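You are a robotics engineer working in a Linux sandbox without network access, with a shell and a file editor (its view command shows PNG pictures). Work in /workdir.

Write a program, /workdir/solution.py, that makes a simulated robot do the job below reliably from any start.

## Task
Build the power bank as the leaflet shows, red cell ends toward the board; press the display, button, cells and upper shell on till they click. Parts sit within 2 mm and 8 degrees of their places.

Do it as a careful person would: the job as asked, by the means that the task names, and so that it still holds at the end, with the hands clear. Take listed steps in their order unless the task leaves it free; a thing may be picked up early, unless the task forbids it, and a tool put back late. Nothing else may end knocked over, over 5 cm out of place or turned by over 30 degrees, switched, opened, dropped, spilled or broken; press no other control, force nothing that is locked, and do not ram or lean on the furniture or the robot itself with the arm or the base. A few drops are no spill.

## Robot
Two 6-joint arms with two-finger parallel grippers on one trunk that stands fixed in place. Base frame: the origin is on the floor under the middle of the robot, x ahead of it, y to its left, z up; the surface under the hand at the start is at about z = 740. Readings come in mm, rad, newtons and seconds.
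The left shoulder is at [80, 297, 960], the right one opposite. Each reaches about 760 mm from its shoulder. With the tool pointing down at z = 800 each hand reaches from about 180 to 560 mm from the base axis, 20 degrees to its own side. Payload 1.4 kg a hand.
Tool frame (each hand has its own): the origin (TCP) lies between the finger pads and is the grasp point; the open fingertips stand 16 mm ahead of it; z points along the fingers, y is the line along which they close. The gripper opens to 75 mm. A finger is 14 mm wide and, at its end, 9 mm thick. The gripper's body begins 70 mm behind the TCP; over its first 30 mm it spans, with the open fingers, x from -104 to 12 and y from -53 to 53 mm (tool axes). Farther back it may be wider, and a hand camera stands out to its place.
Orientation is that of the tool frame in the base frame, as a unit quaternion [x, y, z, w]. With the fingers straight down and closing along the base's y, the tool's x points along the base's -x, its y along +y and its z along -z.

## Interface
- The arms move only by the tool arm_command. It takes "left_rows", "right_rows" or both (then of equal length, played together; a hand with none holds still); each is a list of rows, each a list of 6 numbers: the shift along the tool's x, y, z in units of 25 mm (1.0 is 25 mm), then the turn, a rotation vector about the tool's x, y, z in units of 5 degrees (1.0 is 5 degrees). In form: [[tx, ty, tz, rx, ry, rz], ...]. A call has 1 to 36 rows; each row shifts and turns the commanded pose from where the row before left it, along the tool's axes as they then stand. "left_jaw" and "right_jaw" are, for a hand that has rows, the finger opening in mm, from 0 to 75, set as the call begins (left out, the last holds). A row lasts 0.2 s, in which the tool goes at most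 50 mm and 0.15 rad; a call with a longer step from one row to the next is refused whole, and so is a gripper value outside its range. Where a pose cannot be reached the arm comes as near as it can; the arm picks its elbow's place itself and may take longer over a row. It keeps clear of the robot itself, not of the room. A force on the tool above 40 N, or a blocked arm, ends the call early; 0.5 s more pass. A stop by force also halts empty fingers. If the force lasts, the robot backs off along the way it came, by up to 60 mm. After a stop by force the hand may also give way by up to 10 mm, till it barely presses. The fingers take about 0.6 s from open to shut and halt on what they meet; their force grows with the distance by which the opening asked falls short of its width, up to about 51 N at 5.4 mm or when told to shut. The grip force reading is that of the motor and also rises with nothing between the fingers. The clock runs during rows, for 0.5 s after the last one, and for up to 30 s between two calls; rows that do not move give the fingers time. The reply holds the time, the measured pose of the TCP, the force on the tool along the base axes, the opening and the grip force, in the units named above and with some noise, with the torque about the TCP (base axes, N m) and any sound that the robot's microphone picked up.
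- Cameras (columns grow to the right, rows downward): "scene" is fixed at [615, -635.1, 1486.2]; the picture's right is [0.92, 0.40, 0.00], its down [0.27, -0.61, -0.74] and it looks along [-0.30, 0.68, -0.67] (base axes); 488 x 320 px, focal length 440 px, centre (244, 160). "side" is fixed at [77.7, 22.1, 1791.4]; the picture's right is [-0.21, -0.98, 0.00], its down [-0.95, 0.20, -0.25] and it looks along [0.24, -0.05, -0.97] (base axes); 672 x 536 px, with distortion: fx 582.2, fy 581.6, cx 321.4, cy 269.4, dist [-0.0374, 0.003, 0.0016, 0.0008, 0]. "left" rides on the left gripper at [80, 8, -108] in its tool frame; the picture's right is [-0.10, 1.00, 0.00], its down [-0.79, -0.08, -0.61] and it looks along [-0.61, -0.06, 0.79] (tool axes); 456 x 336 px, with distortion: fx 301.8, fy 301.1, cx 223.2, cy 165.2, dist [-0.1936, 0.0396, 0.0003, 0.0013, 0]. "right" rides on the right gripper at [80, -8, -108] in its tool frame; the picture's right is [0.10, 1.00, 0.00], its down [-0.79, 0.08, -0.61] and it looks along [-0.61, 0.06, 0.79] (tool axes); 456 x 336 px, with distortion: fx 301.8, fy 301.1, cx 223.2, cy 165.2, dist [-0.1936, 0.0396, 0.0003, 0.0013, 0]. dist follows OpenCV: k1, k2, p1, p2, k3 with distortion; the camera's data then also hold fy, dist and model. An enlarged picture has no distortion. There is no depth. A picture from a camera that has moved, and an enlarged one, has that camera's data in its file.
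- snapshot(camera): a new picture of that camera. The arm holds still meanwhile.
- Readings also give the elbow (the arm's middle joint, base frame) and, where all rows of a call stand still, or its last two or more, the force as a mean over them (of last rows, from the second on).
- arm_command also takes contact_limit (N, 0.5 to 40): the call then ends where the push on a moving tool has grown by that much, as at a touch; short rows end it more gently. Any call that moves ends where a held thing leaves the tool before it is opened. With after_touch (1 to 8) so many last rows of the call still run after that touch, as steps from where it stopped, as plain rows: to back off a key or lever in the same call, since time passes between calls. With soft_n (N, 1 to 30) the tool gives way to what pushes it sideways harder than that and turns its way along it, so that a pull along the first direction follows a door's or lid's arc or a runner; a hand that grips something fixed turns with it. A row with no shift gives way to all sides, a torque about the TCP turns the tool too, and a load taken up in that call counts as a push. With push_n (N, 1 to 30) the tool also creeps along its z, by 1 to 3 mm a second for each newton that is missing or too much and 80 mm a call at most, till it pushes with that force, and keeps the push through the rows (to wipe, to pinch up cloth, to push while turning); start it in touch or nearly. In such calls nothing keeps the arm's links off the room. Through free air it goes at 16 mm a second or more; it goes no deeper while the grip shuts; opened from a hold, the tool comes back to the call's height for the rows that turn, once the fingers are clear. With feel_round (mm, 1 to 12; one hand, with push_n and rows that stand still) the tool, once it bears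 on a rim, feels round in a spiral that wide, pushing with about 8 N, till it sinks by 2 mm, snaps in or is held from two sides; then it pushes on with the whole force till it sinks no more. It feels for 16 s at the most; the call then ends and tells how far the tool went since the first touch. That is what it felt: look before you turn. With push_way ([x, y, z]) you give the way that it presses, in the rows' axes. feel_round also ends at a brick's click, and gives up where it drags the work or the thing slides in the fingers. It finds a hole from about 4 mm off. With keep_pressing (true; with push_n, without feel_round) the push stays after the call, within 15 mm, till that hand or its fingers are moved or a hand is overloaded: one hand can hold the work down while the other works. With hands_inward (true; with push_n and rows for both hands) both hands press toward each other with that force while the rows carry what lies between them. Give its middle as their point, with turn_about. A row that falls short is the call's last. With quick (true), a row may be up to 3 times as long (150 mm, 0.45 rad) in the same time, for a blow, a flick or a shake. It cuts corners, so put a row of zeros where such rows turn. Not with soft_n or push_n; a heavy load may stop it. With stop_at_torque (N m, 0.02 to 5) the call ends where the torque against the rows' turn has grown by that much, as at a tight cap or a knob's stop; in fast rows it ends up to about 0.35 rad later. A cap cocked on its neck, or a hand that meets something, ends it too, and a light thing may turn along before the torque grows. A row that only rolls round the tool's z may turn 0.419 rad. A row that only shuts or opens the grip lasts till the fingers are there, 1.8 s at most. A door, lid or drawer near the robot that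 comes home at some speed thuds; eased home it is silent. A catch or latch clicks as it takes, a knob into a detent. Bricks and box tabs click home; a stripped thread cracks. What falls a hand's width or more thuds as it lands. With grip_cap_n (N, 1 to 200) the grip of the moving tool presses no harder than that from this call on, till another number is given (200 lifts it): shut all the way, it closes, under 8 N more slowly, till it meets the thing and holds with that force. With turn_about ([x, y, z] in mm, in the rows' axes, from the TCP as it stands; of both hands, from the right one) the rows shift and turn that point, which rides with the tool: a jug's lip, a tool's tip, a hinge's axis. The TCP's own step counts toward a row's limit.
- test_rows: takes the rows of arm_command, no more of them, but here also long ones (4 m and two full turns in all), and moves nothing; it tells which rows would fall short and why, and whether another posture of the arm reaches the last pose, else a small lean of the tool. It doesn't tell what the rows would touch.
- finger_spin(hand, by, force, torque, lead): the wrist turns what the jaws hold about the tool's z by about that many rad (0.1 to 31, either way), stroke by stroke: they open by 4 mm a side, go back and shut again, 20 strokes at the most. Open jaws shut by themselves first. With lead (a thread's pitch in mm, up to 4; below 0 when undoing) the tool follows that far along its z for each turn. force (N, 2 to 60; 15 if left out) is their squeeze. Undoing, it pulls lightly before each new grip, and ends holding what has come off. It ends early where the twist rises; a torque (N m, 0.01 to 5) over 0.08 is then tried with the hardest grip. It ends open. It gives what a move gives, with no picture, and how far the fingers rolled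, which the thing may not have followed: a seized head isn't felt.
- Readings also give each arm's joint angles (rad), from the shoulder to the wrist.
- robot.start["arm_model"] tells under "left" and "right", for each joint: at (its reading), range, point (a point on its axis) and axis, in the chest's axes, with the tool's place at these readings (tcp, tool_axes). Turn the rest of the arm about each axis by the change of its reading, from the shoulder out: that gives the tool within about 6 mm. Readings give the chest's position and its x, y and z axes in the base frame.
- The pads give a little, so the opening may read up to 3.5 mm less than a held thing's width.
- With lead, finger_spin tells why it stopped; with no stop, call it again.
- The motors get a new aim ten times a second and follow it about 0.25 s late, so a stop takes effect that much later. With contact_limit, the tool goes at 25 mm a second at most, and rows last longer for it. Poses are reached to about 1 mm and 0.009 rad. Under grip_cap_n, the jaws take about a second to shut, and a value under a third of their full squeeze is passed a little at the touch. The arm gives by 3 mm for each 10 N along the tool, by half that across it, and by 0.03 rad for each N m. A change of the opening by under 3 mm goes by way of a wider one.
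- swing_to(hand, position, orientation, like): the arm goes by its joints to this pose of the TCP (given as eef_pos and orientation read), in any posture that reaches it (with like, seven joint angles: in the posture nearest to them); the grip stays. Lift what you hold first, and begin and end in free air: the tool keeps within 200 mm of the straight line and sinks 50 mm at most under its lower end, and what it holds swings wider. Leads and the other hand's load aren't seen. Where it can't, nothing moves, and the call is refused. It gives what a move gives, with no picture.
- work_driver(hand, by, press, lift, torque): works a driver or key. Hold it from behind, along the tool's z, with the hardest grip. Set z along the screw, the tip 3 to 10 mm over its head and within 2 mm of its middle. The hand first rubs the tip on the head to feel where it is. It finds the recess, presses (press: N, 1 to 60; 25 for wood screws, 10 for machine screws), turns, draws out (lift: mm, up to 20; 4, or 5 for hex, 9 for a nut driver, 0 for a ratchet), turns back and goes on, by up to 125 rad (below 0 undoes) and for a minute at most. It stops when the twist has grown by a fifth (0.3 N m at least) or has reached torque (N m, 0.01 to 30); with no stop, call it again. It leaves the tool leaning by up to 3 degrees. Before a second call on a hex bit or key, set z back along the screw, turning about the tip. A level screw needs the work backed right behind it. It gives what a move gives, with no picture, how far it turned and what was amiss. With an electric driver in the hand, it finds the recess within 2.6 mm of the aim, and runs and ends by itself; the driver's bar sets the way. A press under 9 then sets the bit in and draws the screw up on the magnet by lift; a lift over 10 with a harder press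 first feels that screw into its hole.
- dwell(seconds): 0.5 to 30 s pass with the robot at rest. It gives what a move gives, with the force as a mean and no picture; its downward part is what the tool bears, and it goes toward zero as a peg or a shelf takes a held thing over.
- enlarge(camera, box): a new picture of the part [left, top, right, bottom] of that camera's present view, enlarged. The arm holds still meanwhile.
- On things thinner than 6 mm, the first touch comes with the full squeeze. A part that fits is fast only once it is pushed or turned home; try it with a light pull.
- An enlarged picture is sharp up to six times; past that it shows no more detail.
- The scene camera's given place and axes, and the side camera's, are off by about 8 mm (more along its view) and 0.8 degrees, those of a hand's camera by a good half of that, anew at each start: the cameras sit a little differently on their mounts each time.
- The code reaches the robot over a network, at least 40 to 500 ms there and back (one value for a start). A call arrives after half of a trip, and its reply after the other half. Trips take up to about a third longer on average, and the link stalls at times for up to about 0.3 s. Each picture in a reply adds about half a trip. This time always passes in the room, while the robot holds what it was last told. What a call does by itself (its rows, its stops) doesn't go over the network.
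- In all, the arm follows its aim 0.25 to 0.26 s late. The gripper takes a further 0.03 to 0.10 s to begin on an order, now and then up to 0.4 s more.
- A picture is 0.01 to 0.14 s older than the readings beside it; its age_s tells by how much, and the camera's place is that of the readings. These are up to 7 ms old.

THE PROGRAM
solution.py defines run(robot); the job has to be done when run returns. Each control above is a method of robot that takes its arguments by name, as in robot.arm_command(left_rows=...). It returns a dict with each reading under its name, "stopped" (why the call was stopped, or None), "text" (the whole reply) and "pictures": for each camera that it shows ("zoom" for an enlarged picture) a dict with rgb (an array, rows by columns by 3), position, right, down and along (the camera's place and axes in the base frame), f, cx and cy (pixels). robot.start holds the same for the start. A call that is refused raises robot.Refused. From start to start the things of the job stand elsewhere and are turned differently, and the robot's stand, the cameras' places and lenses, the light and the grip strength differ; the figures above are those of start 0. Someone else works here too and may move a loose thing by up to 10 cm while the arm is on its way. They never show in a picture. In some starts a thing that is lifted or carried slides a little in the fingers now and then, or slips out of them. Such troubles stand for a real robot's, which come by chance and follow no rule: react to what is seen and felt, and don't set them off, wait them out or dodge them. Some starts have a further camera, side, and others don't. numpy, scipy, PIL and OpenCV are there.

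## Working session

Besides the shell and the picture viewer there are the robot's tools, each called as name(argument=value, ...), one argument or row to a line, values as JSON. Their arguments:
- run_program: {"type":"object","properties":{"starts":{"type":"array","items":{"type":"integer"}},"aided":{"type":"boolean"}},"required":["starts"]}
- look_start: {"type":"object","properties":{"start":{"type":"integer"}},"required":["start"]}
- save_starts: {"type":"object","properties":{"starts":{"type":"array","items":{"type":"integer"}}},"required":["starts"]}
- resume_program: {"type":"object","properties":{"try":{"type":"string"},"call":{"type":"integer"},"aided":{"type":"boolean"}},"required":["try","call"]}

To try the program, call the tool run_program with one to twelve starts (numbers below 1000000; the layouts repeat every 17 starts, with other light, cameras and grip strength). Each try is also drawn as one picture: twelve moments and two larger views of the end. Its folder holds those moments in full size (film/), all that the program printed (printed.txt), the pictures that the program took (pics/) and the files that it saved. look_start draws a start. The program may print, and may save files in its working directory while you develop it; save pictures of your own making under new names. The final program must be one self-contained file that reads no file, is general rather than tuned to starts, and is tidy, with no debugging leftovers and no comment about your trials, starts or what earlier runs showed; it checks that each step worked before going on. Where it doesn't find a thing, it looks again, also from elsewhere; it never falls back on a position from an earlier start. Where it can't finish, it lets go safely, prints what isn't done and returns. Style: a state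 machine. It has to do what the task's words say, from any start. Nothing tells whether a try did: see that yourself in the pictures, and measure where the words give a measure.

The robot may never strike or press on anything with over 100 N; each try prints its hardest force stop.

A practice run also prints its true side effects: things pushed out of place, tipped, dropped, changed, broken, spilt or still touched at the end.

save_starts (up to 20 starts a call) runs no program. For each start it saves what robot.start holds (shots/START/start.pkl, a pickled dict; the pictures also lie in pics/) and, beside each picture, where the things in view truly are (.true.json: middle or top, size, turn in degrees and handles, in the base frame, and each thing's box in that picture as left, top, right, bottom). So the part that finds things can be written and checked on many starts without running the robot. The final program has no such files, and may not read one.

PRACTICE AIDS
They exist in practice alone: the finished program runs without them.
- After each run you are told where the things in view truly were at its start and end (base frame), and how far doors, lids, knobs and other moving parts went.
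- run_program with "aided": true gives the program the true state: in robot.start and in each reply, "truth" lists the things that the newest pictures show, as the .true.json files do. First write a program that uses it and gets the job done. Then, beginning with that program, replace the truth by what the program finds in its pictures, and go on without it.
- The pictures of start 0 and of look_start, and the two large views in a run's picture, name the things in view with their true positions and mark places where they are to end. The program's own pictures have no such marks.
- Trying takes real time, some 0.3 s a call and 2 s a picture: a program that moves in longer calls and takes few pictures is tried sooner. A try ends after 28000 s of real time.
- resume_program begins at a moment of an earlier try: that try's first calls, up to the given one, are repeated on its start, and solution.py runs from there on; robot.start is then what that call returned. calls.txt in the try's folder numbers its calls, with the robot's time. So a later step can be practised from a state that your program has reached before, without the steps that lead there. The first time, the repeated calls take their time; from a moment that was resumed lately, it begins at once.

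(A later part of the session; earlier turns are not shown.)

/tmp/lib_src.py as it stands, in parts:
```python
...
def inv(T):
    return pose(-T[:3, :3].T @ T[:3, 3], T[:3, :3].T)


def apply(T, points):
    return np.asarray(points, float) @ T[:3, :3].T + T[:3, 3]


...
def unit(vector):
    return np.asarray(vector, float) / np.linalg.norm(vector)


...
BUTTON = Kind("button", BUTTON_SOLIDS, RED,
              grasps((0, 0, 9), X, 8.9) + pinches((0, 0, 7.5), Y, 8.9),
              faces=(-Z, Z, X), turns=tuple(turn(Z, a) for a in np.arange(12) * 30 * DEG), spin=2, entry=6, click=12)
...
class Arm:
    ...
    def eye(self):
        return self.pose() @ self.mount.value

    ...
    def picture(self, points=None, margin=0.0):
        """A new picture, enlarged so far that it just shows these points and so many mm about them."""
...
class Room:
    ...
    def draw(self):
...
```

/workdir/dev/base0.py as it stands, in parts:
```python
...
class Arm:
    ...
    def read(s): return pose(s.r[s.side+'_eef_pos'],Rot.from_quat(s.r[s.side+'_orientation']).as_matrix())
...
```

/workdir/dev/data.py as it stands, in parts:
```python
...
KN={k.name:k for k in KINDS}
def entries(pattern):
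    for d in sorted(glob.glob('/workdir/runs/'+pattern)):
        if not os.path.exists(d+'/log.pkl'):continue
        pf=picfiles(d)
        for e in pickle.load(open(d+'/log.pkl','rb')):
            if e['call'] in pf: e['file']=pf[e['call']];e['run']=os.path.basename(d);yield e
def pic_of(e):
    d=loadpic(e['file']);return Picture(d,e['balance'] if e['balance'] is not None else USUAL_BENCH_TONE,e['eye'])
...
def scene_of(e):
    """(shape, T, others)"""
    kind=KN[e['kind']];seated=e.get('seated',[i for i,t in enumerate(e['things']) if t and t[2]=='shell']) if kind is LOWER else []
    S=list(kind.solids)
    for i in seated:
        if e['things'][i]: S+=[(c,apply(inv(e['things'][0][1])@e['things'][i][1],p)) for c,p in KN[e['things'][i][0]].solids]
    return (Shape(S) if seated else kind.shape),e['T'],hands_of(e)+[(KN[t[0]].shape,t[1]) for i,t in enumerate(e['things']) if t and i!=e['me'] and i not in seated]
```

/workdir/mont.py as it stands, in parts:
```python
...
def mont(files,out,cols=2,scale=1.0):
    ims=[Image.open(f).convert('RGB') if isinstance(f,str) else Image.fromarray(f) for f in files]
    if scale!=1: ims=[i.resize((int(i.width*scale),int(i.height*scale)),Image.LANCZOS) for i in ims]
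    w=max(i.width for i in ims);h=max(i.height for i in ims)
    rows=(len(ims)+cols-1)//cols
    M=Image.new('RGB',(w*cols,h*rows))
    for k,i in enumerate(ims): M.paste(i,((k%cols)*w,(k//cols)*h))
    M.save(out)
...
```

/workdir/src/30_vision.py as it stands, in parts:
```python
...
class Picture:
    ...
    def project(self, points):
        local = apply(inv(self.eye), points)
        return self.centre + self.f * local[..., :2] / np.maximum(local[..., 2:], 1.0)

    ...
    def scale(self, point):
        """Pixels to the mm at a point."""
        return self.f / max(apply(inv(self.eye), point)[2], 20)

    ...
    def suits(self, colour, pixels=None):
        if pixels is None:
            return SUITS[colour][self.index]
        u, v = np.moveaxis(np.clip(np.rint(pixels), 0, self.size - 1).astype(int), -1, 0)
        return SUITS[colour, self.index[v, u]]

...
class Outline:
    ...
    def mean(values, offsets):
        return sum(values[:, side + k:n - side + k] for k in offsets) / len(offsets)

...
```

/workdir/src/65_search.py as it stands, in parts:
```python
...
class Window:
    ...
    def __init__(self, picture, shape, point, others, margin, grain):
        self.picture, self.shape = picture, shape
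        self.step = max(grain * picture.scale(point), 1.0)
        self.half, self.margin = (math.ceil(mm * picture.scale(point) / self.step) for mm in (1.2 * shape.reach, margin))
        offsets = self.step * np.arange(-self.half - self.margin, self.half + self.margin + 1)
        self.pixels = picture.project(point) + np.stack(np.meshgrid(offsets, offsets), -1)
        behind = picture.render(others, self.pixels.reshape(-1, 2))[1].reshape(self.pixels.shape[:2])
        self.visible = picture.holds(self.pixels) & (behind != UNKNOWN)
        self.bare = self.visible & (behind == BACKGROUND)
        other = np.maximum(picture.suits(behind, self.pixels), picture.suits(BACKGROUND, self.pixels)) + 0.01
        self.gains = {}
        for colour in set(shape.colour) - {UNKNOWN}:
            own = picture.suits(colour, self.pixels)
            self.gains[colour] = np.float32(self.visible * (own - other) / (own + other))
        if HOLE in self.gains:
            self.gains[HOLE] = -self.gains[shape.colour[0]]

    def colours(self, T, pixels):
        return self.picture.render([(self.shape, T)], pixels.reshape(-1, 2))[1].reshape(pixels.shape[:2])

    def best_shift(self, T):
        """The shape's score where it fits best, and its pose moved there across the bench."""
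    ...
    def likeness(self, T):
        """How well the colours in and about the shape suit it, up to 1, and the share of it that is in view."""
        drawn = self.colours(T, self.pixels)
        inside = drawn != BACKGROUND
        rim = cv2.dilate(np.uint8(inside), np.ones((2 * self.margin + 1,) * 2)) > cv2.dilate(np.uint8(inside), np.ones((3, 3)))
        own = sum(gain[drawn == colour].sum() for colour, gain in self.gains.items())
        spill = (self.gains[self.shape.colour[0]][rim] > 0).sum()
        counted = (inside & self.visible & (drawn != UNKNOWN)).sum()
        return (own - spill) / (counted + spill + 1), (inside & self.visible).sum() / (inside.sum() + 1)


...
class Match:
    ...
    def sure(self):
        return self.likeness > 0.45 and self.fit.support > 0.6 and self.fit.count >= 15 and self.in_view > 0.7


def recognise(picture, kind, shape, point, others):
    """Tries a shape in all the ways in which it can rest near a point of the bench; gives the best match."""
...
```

```bash
cd /workdir && cat dev/data.py dev/t2.py dev/gather.py dev/lib.py dev/ov.py dev/survey_only.py; cat dev/P.json; ls runs | tail -15; du -sh runs; df -h . | tail -1
```

```text
exec(open('/workdir/dev/lib.py').read())
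from replay import picfiles
KN={k.name:k for k in KINDS}
def entries(pattern):
    for d in sorted(glob.glob('/workdir/runs/'+pattern)):
        if not os.path.exists(d+'/log.pkl'):continue
        pf=picfiles(d)
        for e in pickle.load(open(d+'/log.pkl','rb')):
            if e['call'] in pf: e['file']=pf[e['call']];e['run']=os.path.basename(d);yield e
def pic_of(e):
    d=loadpic(e['file']);return Picture(d,e['balance'] if e['balance'] is not None else USUAL_BENCH_TONE,e['eye'])
def hands_of(e): return [(GRIPPER_BODY,e['hand'])]+[(s,e['hand']@shift(y=k*e['width']/2)) for s,k in zip(FINGER_SHAPES,(1,-1))]
def scene_of(e):
    """(shape, T, others)"""
    kind=KN[e['kind']];seated=e.get('seated',[i for i,t in enumerate(e['things']) if t and t[2]=='shell']) if kind is LOWER else []
    S=list(kind.solids)
    for i in seated:
        if e['things'][i]: S+=[(c,apply(inv(e['things'][0][1])@e['things'][i][1],p)) for c,p in KN[e['things'][i][0]].solids]
    return (Shape(S) if seated else kind.shape),e['T'],hands_of(e)+[(KN[t[0]].shape,t[1]) for i,t in enumerate(e['things']) if t and i!=e['me'] and i not in seated]
# refits the logged measurements with the present models and palette
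exec(open('dev/data.py').read())
from collections import defaultdict
R=defaultdict(list);bad=[];rng=np.random.default_rng(0)
E=[e for e in entries(sys.argv[1]) if e.get('what')!='wide' and (len(sys.argv)<3 or e['kind'][:3] in sys.argv[2:])]
if len(E)>600:E=[E[i] for i in rng.permutation(len(E))[:600]]
for e in E:
    pic=pic_of(e);shape,T,others=scene_of(e);P0=e['things'][e['me']][1];S=np.diag([3,3,3,.1,.1,.1])**2
    if not e['ok']: T=slide_shape(pic,shape,P0,others,8*pic.scale(P0[:3,3]))
    f=fit_shape(pic,shape,T,P0 if not e['ok'] else T,S,others);lk=likeness(pic,shape,f.T,others)[0]
    R[e['kind']].append((e['support'],f.support,lk));bad.append((f.support,len(bad),pic.rgb.astype('u1') if 0 else None,e,f.T,lk))
for k,v in R.items(): v=np.array(v);print('%-12s'%k,len(v),'old',np.percentile(v[:,0],[5,20,50]),'new',np.percentile(v[:,1],[5,20,50]),'like',np.percentile(v[:,2],[5,20,50]))
ims=[]
for s,_,_,e,T,lk in sorted(bad)[:20]:
    shape,_,others=scene_of(e);ims.append(draw(pic_of(e),[(shape,T)],1,others,'%s %d %.2f %.2f'%(e['run'][4:],e['call'],s,lk)))
mont(ims,'tmp/a.png',5,.75)
def from_truth(world,thing,t):
    kind=thing.kind;mat=float(t['foot_top_z'][0]>741.5 or 0<t['tilt']<45 and kind is not CELL)
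    thing.put(kind.resting(kind.faces[0] if t['tilt']<45 or kind is CELL else X,(*t['centre'][:2],740+3*mat),t['yaw']*DEG),None,[2,2,2,.2,.2,.2] if t['tilt']>1 else [2,2,2,.02,.02,.02]);thing.rest(Ground(3,1.3,.1) if mat else Ground())
def spot(self,arm,picture):
    world=self.world
    for kind in KINDS:
      for t in list(DEV['truth0']):
        if NAMES.get(t['name']) is not kind: continue
        same=[x for x in world.things if x.kind is kind]
        old=[x for x in same if x.known and np.linalg.norm(x.middle()-t['centre'])<20]
        picture.eye=arm.eye()
        if not picture.holds(picture.project(np.array(t['centre'])),10) or picture.render(hand_shapes(arm),picture.project(np.array([t['centre']])))[2][0]>=0: continue
        thing=(old+[x for x in same if not x.known]+same)[0]
        if not old: from_truth(world,thing,t)
        world.measure(arm,thing,arm.picture([thing.middle()],1.2*kind.shape.reach+12+2*math.sqrt(world.doubt(arm,thing).diagonal()[:3].max())),4)
Finder.spot=spot
_add=Room.add
def add(self,arm,picture):
    DEV['truth0']=DEV['truth'];_add(self,arm,picture)
    DEV['log'].append(dict(call=DEV['calls'],what='wide',side=arm.side,balance=arm.balance,joints=arm.joints,eye=picture.eye,hand=arm.pose(),width=arm.width,truth=DEV['truth']))
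Room.add=add
def choose(self):
    moves=[]
    for thing in self.world.things:
        note('THING',thing.kind.name,thing.known)
        if not thing.known: continue
        c=self.planner.grasp_costs(self.planner.clearance(thing),thing.kind,thing.pose()[None])[0];side,k=np.unravel_index(c.argmin(),c.shape)
        if c.min()<40: moves.append(Move(thing,self.world.arms[side],thing.kind.grasps[k],SAME,None,False,c.min()))
    for m in sorted(moves,key=lambda m:m.arm.side=='left'):
        self.move=m;self.travel(m.arm,self.grip_pose(40),m.grasp.width+36)
        self.world.measure(m.arm,m.thing,m.arm.picture(m.thing.points(),14),10)
        m.arm.settle(self.grip_pose(12));self.world.see(m.arm,m.thing);m.arm.retrim()
    self.park()
Job.choose=choose
import pickle,sys,time,glob,os,json
from PIL import Image
sys.path.insert(0,'/workdir')
from mont import mont
from scipy.optimize import least_squares
sys.path.insert(0,'/workdir/dev');import build
open('/tmp/lib_src.py','w').write(build.source());exec(compile(build.source(),'/tmp/lib_src.py','exec'))
exec(open('/workdir/dev/params.py').read())
np.set_printoptions(precision=2,suppress=True,linewidth=170)
def campose(p):
    U,_,V=np.linalg.svd(np.c_[p['right'],p['down'],p['along']]);return pose(p['position'],U@V)
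def truth_pose(t):
    n=NAMES[t['name']];T=pose(t['centre'],rot(Z*t['yaw']*DEG))
    return T if n=='cell' else T@shift(z=-t['size'][2]/2)
def draw(pic,items,scale=1,others=(),text=''):
    im=cv2.resize(np.clip(pic.rgb,0,255).astype('u1'),None,fx=scale,fy=scale,interpolation=cv2.INTER_CUBIC)
    for k,(shape,T) in enumerate(items):
        o=find_outline(pic,shape,T,[x for j,x in enumerate(items) if j!=k]+list(others))
        if not len(o.points): continue
        off,cl=find_edges(pic,o,3)
        for p,a,c in zip(o.pixels,off,cl):
            cv2.circle(im,tuple(int(round(v*16)) for v in (p+.5)*scale-.5),14,(0,255,0) if abs(a)<1.3 and c>.15 else (255,0,255),-1,cv2.LINE_AA,4)
    cv2.putText(im,text,(4,14),0,0.5,(255,255,0),1)
    return im
def mount(sg):
    p=np.array([80,8*sg,-108.]);al=unit(np.array([0,0,-4.])-p);r=unit(np.cross(Z,-al)*1.0);r=r*np.sign(r[1]);return pose(p,np.c_[r,np.cross(al,r),al])
if os.path.exists('/workdir/dev/P.json'):
    for _k,_v in json.load(open('/workdir/dev/P.json')).items(): P[_k].update({a:b for a,b in _v.items() if a in P[_k]})
def saveP(): json.dump({k:{a:round(float(b),3) for a,b in v.items()} for k,v in P.items()},open('/workdir/dev/P.json','w'))
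def loadpic(f):
    d=json.load(open(f.replace('.png','.json')));d['rgb']=np.array(Image.open(f).convert('RGB'));return d
def bundle(make,p,sig,views,poses,psig,reaches=(6,4,3,3,2,2),verbose=True):
    """views: (picture, pose index, extra args, others). p is updated in place; sig: name->prior sigma."""
    names=list(sig);p0=dict(p);n=len(names);poses=list(poses);prior=list(poses)
    for reach in reaches:
        cache={};rows=[];
        for pic,k,ex,others in views:
            if ex not in cache:
                sh=Shape(make(p,*ex));D=[]
                for a in names:
                    q=dict(p);q[a]+=1e-3;D.append((np.vstack([x for _,x in make(q,*ex)])-sh.points)/1e-3)
                cache[ex]=sh,np.array(D)
            sh,D=cache[ex];o=find_outline(pic,sh,poses[k],others,spacing=3)
            if not len(o.points):continue
            off,cl=find_edges(pic,o,reach);sl,sc=edge_slopes(pic,poses[k],o)
            dp=D[:,o.edges[:,0]]*(1-o.places)[:,None]+D[:,o.edges[:,1]]*o.places[:,None]
            J=np.zeros((len(off),n+6*len(poses)));J[:,:n]=np.einsum('aij,ij->ia',dp,sl[:,:3]);J[:,n+6*k:n+6*k+6]=sl
            rows.append((J,off,cl,sc))
        J,off,cl,sc=map(np.concatenate,zip(*rows));noise=np.hypot(.45,.04*sc);w=np.clip(cl/.4,0,1)**2/(3*noise)**2
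        K=np.r_[[sig[a] for a in names],np.tile(psig,len(poses))]**-2.;stray=np.r_[[p[a]-p0[a] for a in names],np.concatenate([twist(inv(a)@b) for a,b in zip(prior,poses)])]
        st=np.zeros(len(K))
        for width in np.geomspace(max(reach,2),max(reach/3,1),5):
            r=w/(1+((off-J@st)/(width*noise/.6))**2)**2;H=J.T@(J*r[:,None])+np.diag(K);st=np.linalg.solve(H,J.T@(r*off)-K*stray)
        for a,d in zip(names,st):p[a]+=d
        poses=[T@untwist(st[n+6*k:n+6*k+6]) for k,T in enumerate(poses)]
        res=off-J@st;g=(abs(res)<2.2*noise)&(cl>.15)
    sd=np.sqrt(np.diag(np.linalg.inv(H)))
    if verbose: print('support %.2f rms %.2f'%(g.mean(),res[g].std()),' '.join('%s=%.2f(%.2f)'%(a,p[a],s) for a,s in zip(names,sd)))
    return poses
import sys,glob;sys.path.insert(0,'/workdir')
from mont import mont
import os
for f in glob.glob('/workdir/tmp/*'):os.remove(f)
d=glob.glob('/workdir/runs/%s'%sys.argv[1])[0]
from replay import picfiles
fs=[f for c in sys.argv[2:] for f in (sorted(glob.glob('%s/m%03d_*'%(d,int(c)))) or [picfiles(d)[int(c)]])]
mont(fs,'/workdir/tmp/a.png',min(4,len(fs)),1)
DEV['survey_only']=True
{"lower": {"L": 94.0, "W": 24.354, "rim": 7.267, "cr": 3.721, "rt": 0.3, "rb": 0.8, "floor": 2.543, "wi": 20.481, "li": 90.4, "wo": 22.369, "lo": 91.914, "lip": 11.544, "wr0": 21.199, "wr1": 22.016, "lr0": 90.994, "lr1": 91.562, "rise": 1.5, "notch": 7.795, "ra": -79.4, "rb_": 61.0, "rw": 1.2, "rib": 15.08, "slot": -9.4, "sw": 3.0, "cw": 1.0, "mid": 12.0, "my": 11.084, "m0": -69.124, "p0": -23.127, "pitch": 71.782, "mw": 1.446, "ml": 5.456, "pw": 1.647, "pl": 5.942}, "torch": {"a": 4.478, "b": 13.985, "h": 17.076, "r": 0.759, "t": 0.458, "wx": -0.529, "wy": 7.068, "wz": 3.418}, "bar": {"a": 2.456, "b": 20.48, "h": 15.948, "r": 0.443, "t": 0.264, "pa": 2.635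, "y0": 5.166, "y1": 17.31, "z0": 2.916, "z1": 16.203}, "display": {"a": 5.486, "b": 10.94, "h": 14.11, "r": 0.762, "t": 0.036, "t2": 0.006, "sa": 4.628, "sb": 9.504, "up": 0.116}, "button": {"r": 4.44, "h": 15.054, "c": 0.54, "cb": 0.062}, "cell": {"r": 9.228, "c": 0.756, "l": 32.495, "l1": 32.259, "band": 21.087, "m0": 6.162, "m1": 7.119}, "board": {"a": 13.574, "b": 19.935, "t": 1.378, "u0": 0.08, "u1": 13.598, "uy": 6.955, "uz": 8.172, "hx": -7.222, "hy": -6.939, "ha": 2.546, "hb": 8.001, "hz": 5.245, "hc": 0.722, "hr": 1.057, "sx": -7.172, "sy": 13.015, "sa": 3.474, "sz": 3.988, "sr": 1.958, "sr2": 1.151, "st": 8.163, "sc": 1.598, "ox": 8.0, "oy": 15.0, "oa": 2.3}, "upper": {"L": 94.0, "W": 24.096, "h": 16.076, "cr": 3.622, "t": -0.078, "b": 0.237, "r": 5.8, "ox": 69.3, "oy": 13.0, "wx": 69.3, "wy": -7.5, "wa": 4.6, "wb": 10.0}, "fingers": {"f0": 6.5, "f1": 7.518, "b0": -4.46, "b1": -64.324, "zp": 15.809, "tp": 0.92, "n0": 1.637, "n1": 2.622, "zn": 15.148, "t0": 3.187, "zk": -11.569, "tk": 7.736, "zq": 2.255, "rq": 0.827}}014_start14
015_start14
016_start14
017_start26
017_start27
017_start28
017_start29
017_start30
017_start31
017_start32
017_start33
017_start34
017_start35
017_start36
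017_start42
886M	runs
/dev/vda        252G  2.4G   79G   3% /
```

```bash
cd /workdir && rm -f tmp/* && cat > dev/t3.py <<'EOF'
exec(open('dev/data.py').read())
ims=[]
for pat,kind in (('017_start42','button'),('017_start33','contact bar'),('017_start34','contact bar'),('017_start29','contact bar')):
    for e in entries(pat):
        if e.get('kind')==kind: ims.append(e['file']);print(pat,kind,e['call'],e['ok'],round(e['support'],2))
mont(ims[:20],'tmp/a.png',5,.75)
EOF
python3 dev/t3.py
```

```text
017_start42 button 14 False 0.38
017_start42 button 22 False 0.29
017_start42 button 28 False 0.3
017_start42 button 45 False 0.2
017_start42 button 51 False 0.36
017_start42 button 95 False 0.25
017_start42 button 97 False 0.21
017_start33 contact bar 15 True 0.58
017_start33 contact bar 23 True 0.53
017_start33 contact bar 38 True 0.93
017_start33 contact bar 45 True 0.94
017_start33 contact bar 60 True 0.88
017_start33 contact bar 62 True 0.92
017_start34 contact bar 21 True 0.63
017_start34 contact bar 26 True 0.69
017_start34 contact bar 41 True 0.5
017_start34 contact bar 45 True 0.56
017_start34 contact bar 84 True 0.53
017_start34 contact bar 86 False 0.52
017_start29 contact bar 10 True 0.71
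017_start29 contact bar 20 True 0.57
017_start29 contact bar 42 False 0.49
017_start29 contact bar 51 True 0.6
017_start29 contact bar 100 True 0.71
017_start29 contact bar 102 True 0.68
```

View /workdir/tmp/a.png

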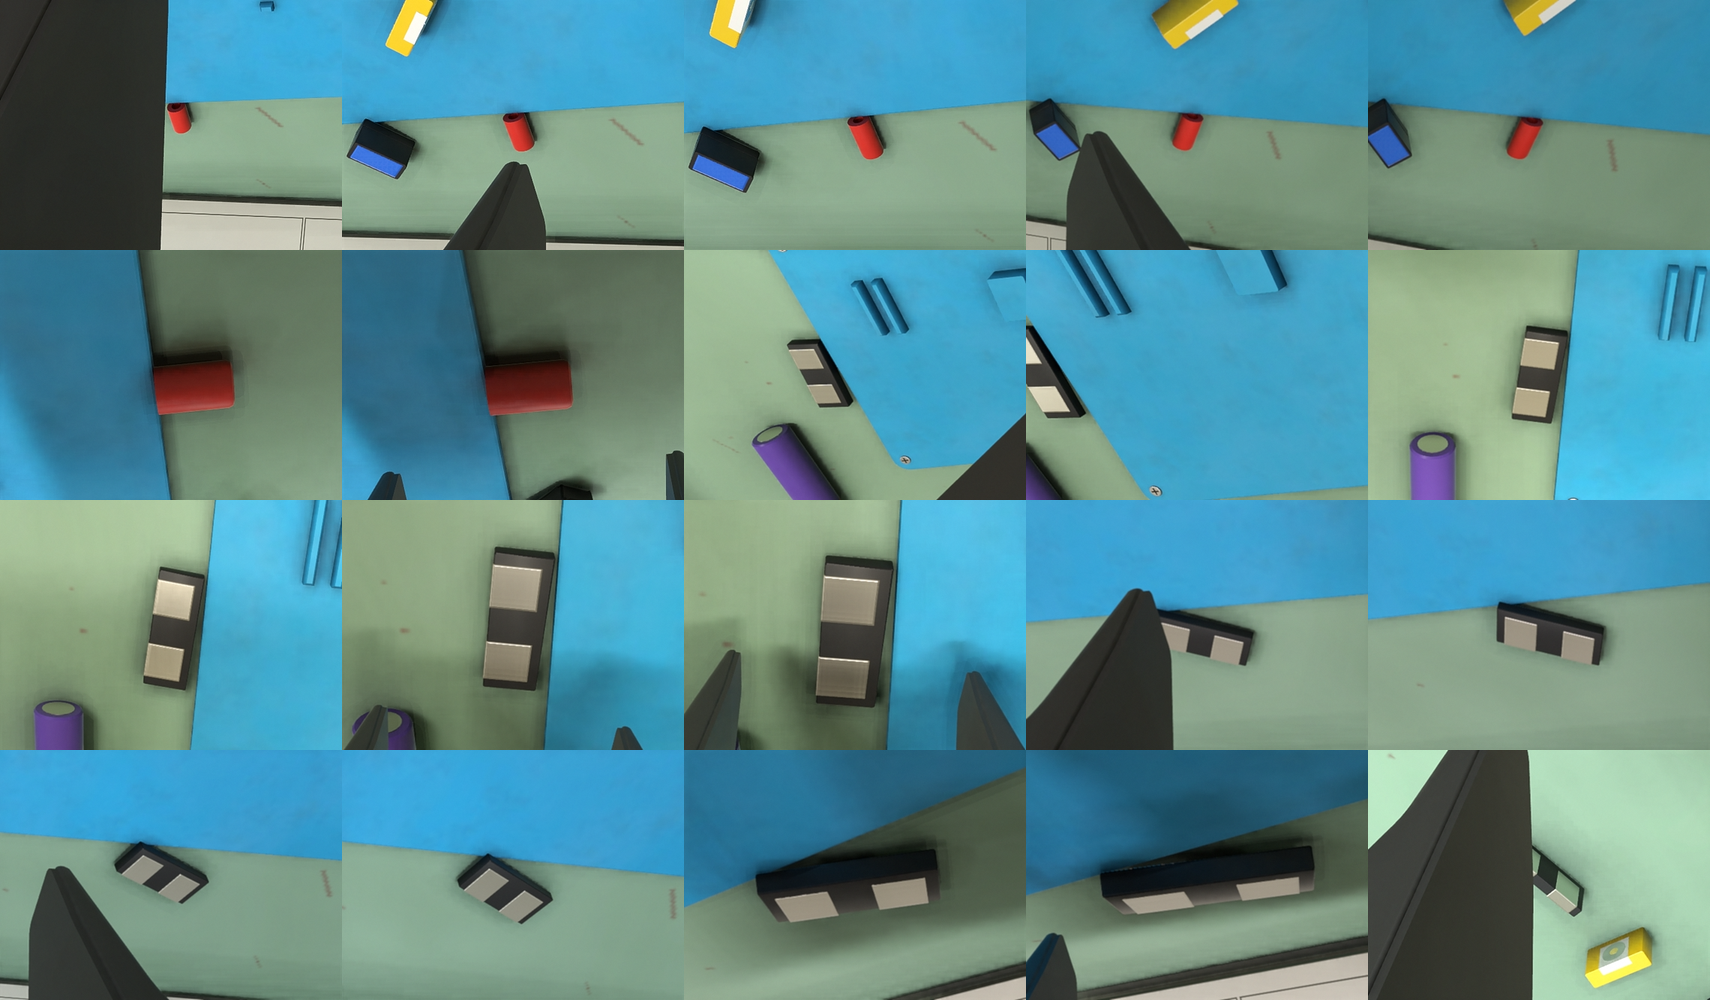

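```bash
cd /workdir && rm -f tmp/* && cat > dev/t3.py <<'EOF'
exec(open('dev/data.py').read())
ims=[]
for e in entries('017_start42'):
    if e.get('kind')=='button':
        im=np.array(Image.open(e['file']).convert('RGB'));p=pic_of(e);r=p.suits(RED)>.3;ys,xs=np.nonzero(r);cx,cy=int(np.median(xs)),int(np.median(ys));h=int(np.sqrt(r.sum())*1.1)
        ims.append(cv2.resize(im[max(cy-h,0):cy+h,max(cx-h,0):cx+h],(300,300),interpolation=cv2.INTER_CUBIC))
mont(ims[:20],'tmp/a.png',4,1)
EOF
python3 dev/t3.py
```

```text
(no output)
```

View /workdir/tmp/a.png

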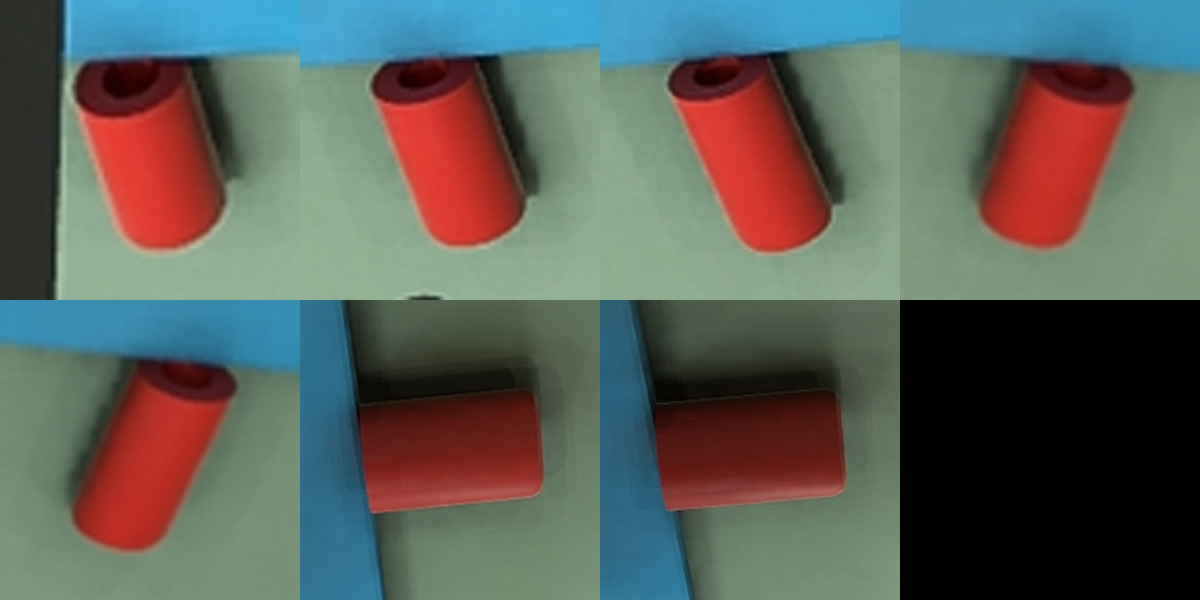

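```bash
cd /workdir && python3 - <<'EOF'
import re,json
P=json.load(open('dev/P.json'))
P['bar'].update(a=2.5,h=16.05,pa=2.53,z1=16.08,t=0.02,r=0.3)
json.dump(P,open('dev/P.json','w'))
s=open('src/65_search.py').read()
s=s.replace('''        if HOLE in self.gains:
            self.gains[HOLE] = -self.gains[shape.colour[0]]
''','''        if HOLE in self.gains:
            self.gains[HOLE] = -self.gains[shape.colour[0]]
        # Metal mirrors the bench and the mat, so their colours tell nothing against it.
        self.mirrored = picture.suits(BACKGROUND, self.pixels) > picture.suits(METAL, self.pixels) + 0.01
        if METAL in self.gains:
            self.gains[METAL][self.mirrored] = 0
''')
s=s.replace('''        counted = (inside & self.visible & (drawn != UNKNOWN)).sum()
''','''        counted = (inside & self.visible & (drawn != UNKNOWN) & ~(self.mirrored & (drawn == METAL))).sum()
''')
open('src/65_search.py','w').write(s)
EOF
cat > dev/t4.py <<'EOF'
# offline test of recognise on logged pictures
exec(open('dev/data.py').read())
from collections import defaultdict
R=defaultdict(list);bad=[];rng=np.random.default_rng(0)
E=[e for e in entries(sys.argv[1]) if e.get('what')!='wide' and (len(sys.argv)<4 or e['kind'][:3] in sys.argv[3:])]
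N=int(sys.argv[2])
if len(E)>N:E=[E[i] for i in rng.permutation(len(E))[:N]]
def rough(pic,T):
    sight=unit(apply(inv(T),pic.eye[:3,3]));g=np.array([(x,y,15.*(sight[2]>0)) for x in np.linspace(-3.2,3.2,17) for y in np.linspace(-3.2,3.2,17) if math.hypot(x,y)<3.3])
    u,v=np.clip(np.rint(pic.project(apply(T,g))),0,pic.size-1).astype(int).T;t=pic.tone[v,u,0];A=np.c_[g[:,:2],np.ones(len(g))]
    return sight[2],(t-A@np.linalg.lstsq(A,t,rcond=None)[0]).std(),t.std()
for e in E:
    pic=pic_of(e);shape,T,others=scene_of(e);kind=KN[e['kind']];t0=time.time()
    P0=T if e['ok'] else e['things'][e['me']][1]
    point=np.r_[apply(P0,shape.middle)[:2]+rng.normal(0,.2*shape.reach,2),740]
    m=recognise(pic,kind,shape,point,others);dt=time.time()-t0
    def err(A):
        pts=shape.corners if kind.spin is None else np.array([s*np.eye(3)[kind.spin]*10+shape.middle for s in(-1,1)])
        return min(np.linalg.norm(pic.project(apply(A@S,pts))-pic.project(apply(T,pts)),axis=1).max() for S in kind.turns)/pic.scale(point)
    er=err(m.fit.T) if e['ok'] else -1
    R[e['kind']].append((m.sure(),m.sure() and er>4,m.likeness,m.fit.support,dt))
    if kind is BUTTON: print(e['run'],e['call'],'%.2f %.3f %.3f'%rough(pic,m.fit.T),'err %.1f'%er,'scale %.1f'%pic.scale(point))
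    if (not m.sure() and m.in_view>.7) or (m.sure() and er>4): bad.append((not m.sure(),len(bad),e,m,er))
for k,v in R.items(): v=np.array(v,float);print('%-12s'%k,len(v),'sure %.2f wrong %d'%(v[:,0].mean(),v[:,1].sum()),'like',np.percentile(v[:,2],[5,20,50]),'sup',np.percentile(v[:,3],[5,20,50]),'t %.2f'%v[:,4].mean())
ims=[]
for s,_,e,m,er in sorted(bad)[:20]:
    shape,_,others=scene_of(e);ims.append(draw(pic_of(e),[(shape,m.fit.T)],1,others,'%s %d %s L%.2f S%.2f e%.0f'%(e['run'][9:],e['call'],e['kind'][:3],m.likeness,m.fit.support,er)))
print(len(bad))
if ims: mont(ims,'tmp/a.png',5,.75)
EOF
rm -f tmp/*; time python3 dev/t4.py '017*' 400
```

```text
017_start27 44 -0.76 0.018 0.019 err 13.3 scale 3.1
017_start42 95 0.12 0.040 0.106 err -1.0 scale 6.6
017_start28 94 0.53 0.014 0.022 err 0.2 scale 7.6
017_start28 59 -0.79 0.013 0.017 err 13.0 scale 3.4
017_start28 96 0.36 0.054 0.172 err 0.6 scale 8.2
017_start42 97 0.11 0.062 0.105 err -1.0 scale 7.4
017_start26 67 -0.88 0.010 0.023 err 9.8 scale 8.4
017_start36 53 -0.82 0.016 0.020 err 12.2 scale 3.6
017_start35 28 -0.85 0.012 0.015 err 11.5 scale 3.4
017_start36 20 -0.66 0.026 0.030 err 16.3 scale 2.5
017_start29 52 0.68 0.065 0.106 err 15.2 scale 3.0
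017_start36 47 0.74 0.047 0.149 err 13.3 scale 3.2
017_start33 16 0.99 0.018 0.021 err 0.1 scale 3.8
017_start34 13 -1.00 0.026 0.030 err -1.0 scale 3.7
017_start42 51 -0.45 0.145 0.151 err -1.0 scale 3.2
017_start31 19 0.89 0.011 0.012 err 0.1 scale 3.5
017_start35 12 0.72 0.018 0.020 err -1.0 scale 2.7
017_start42 45 -0.50 0.172 0.172 err -1.0 scale 3.1
017_start32 31 0.76 0.013 0.013 err 0.1 scale 3.2
017_start42 28 -0.48 0.278 0.294 err -1.0 scale 3.3
017_start29 60 -0.71 0.016 0.017 err 14.3 scale 3.2
017_start36 38 0.70 0.042 0.137 err 15.5 scale 2.7
017_start42 22 0.79 0.053 0.139 err -1.0 scale 3.2
017_start28 19 -0.68 0.090 0.229 err 0.4 scale 2.8
017_start34 88 0.92 0.009 0.026 err 0.1 scale 7.3
017_start27 48 -0.78 0.017 0.017 err 12.6 scale 3.1
017_start36 80 0.41 0.022 0.028 err 0.2 scale 8.0
017_start32 47 0.62 0.021 0.028 err 0.1 scale 2.5
017_start27 22 -0.83 0.012 0.013 err 11.5 scale 3.3
017_start35 98 0.75 0.014 0.023 err 0.1 scale 8.1
017_start30 44 -0.77 0.015 0.021 err 12.9 scale 3.1
017_start35 53 0.70 0.017 0.018 err 0.1 scale 2.8
017_start34 90 -0.88 0.010 0.042 err 9.7 scale 8.4
017_start30 19 -0.65 0.079 0.241 err 0.1 scale 2.6
017_start27 93 -0.82 0.017 0.044 err 12.7 scale 7.0
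017_start33 95 -0.87 0.012 0.031 err 10.2 scale 8.4
017_start28 50 0.72 0.057 0.094 err 13.9 scale 3.2
017_start31 91 0.93 0.012 0.016 err 0.1 scale 7.2
017_start36 25 -0.66 0.024 0.027 err 15.5 scale 2.7
display      41 sure 0.93 wrong 2 like [0.56 0.6  0.71] sup [0.61 0.76 0.87] t 0.81
cell         138 sure 0.88 wrong 0 like [0.85 0.89 0.92] sup [0.74 0.79 0.85] t 0.44
upper shell  27 sure 0.44 wrong 9 like [0.81 0.86 0.9 ] sup [0.66 0.87 0.95] t 0.46
lower shell  43 sure 0.70 wrong 0 like [0.78 0.93 0.95] sup [0.47 0.63 0.94] t 0.89
torch        40 sure 0.93 wrong 0 like [0.66 0.75 0.84] sup [0.6  0.77 0.96] t 1.23
button       39 sure 0.97 wrong 18 like [0.86 0.88 0.92] sup [0.77 0.88 1.  ] t 0.62
board        34 sure 1.00 wrong 0 like [0.67 0.72 0.8 ] sup [0.67 0.8  0.85] t 0.85
contact bar  38 sure 0.76 wrong 4 like [0.3  0.45 0.58] sup [0.58 0.69 0.82] t 0.90
51
real	5m8.716s
user	5m58.045s
sys	0m1.148s
```

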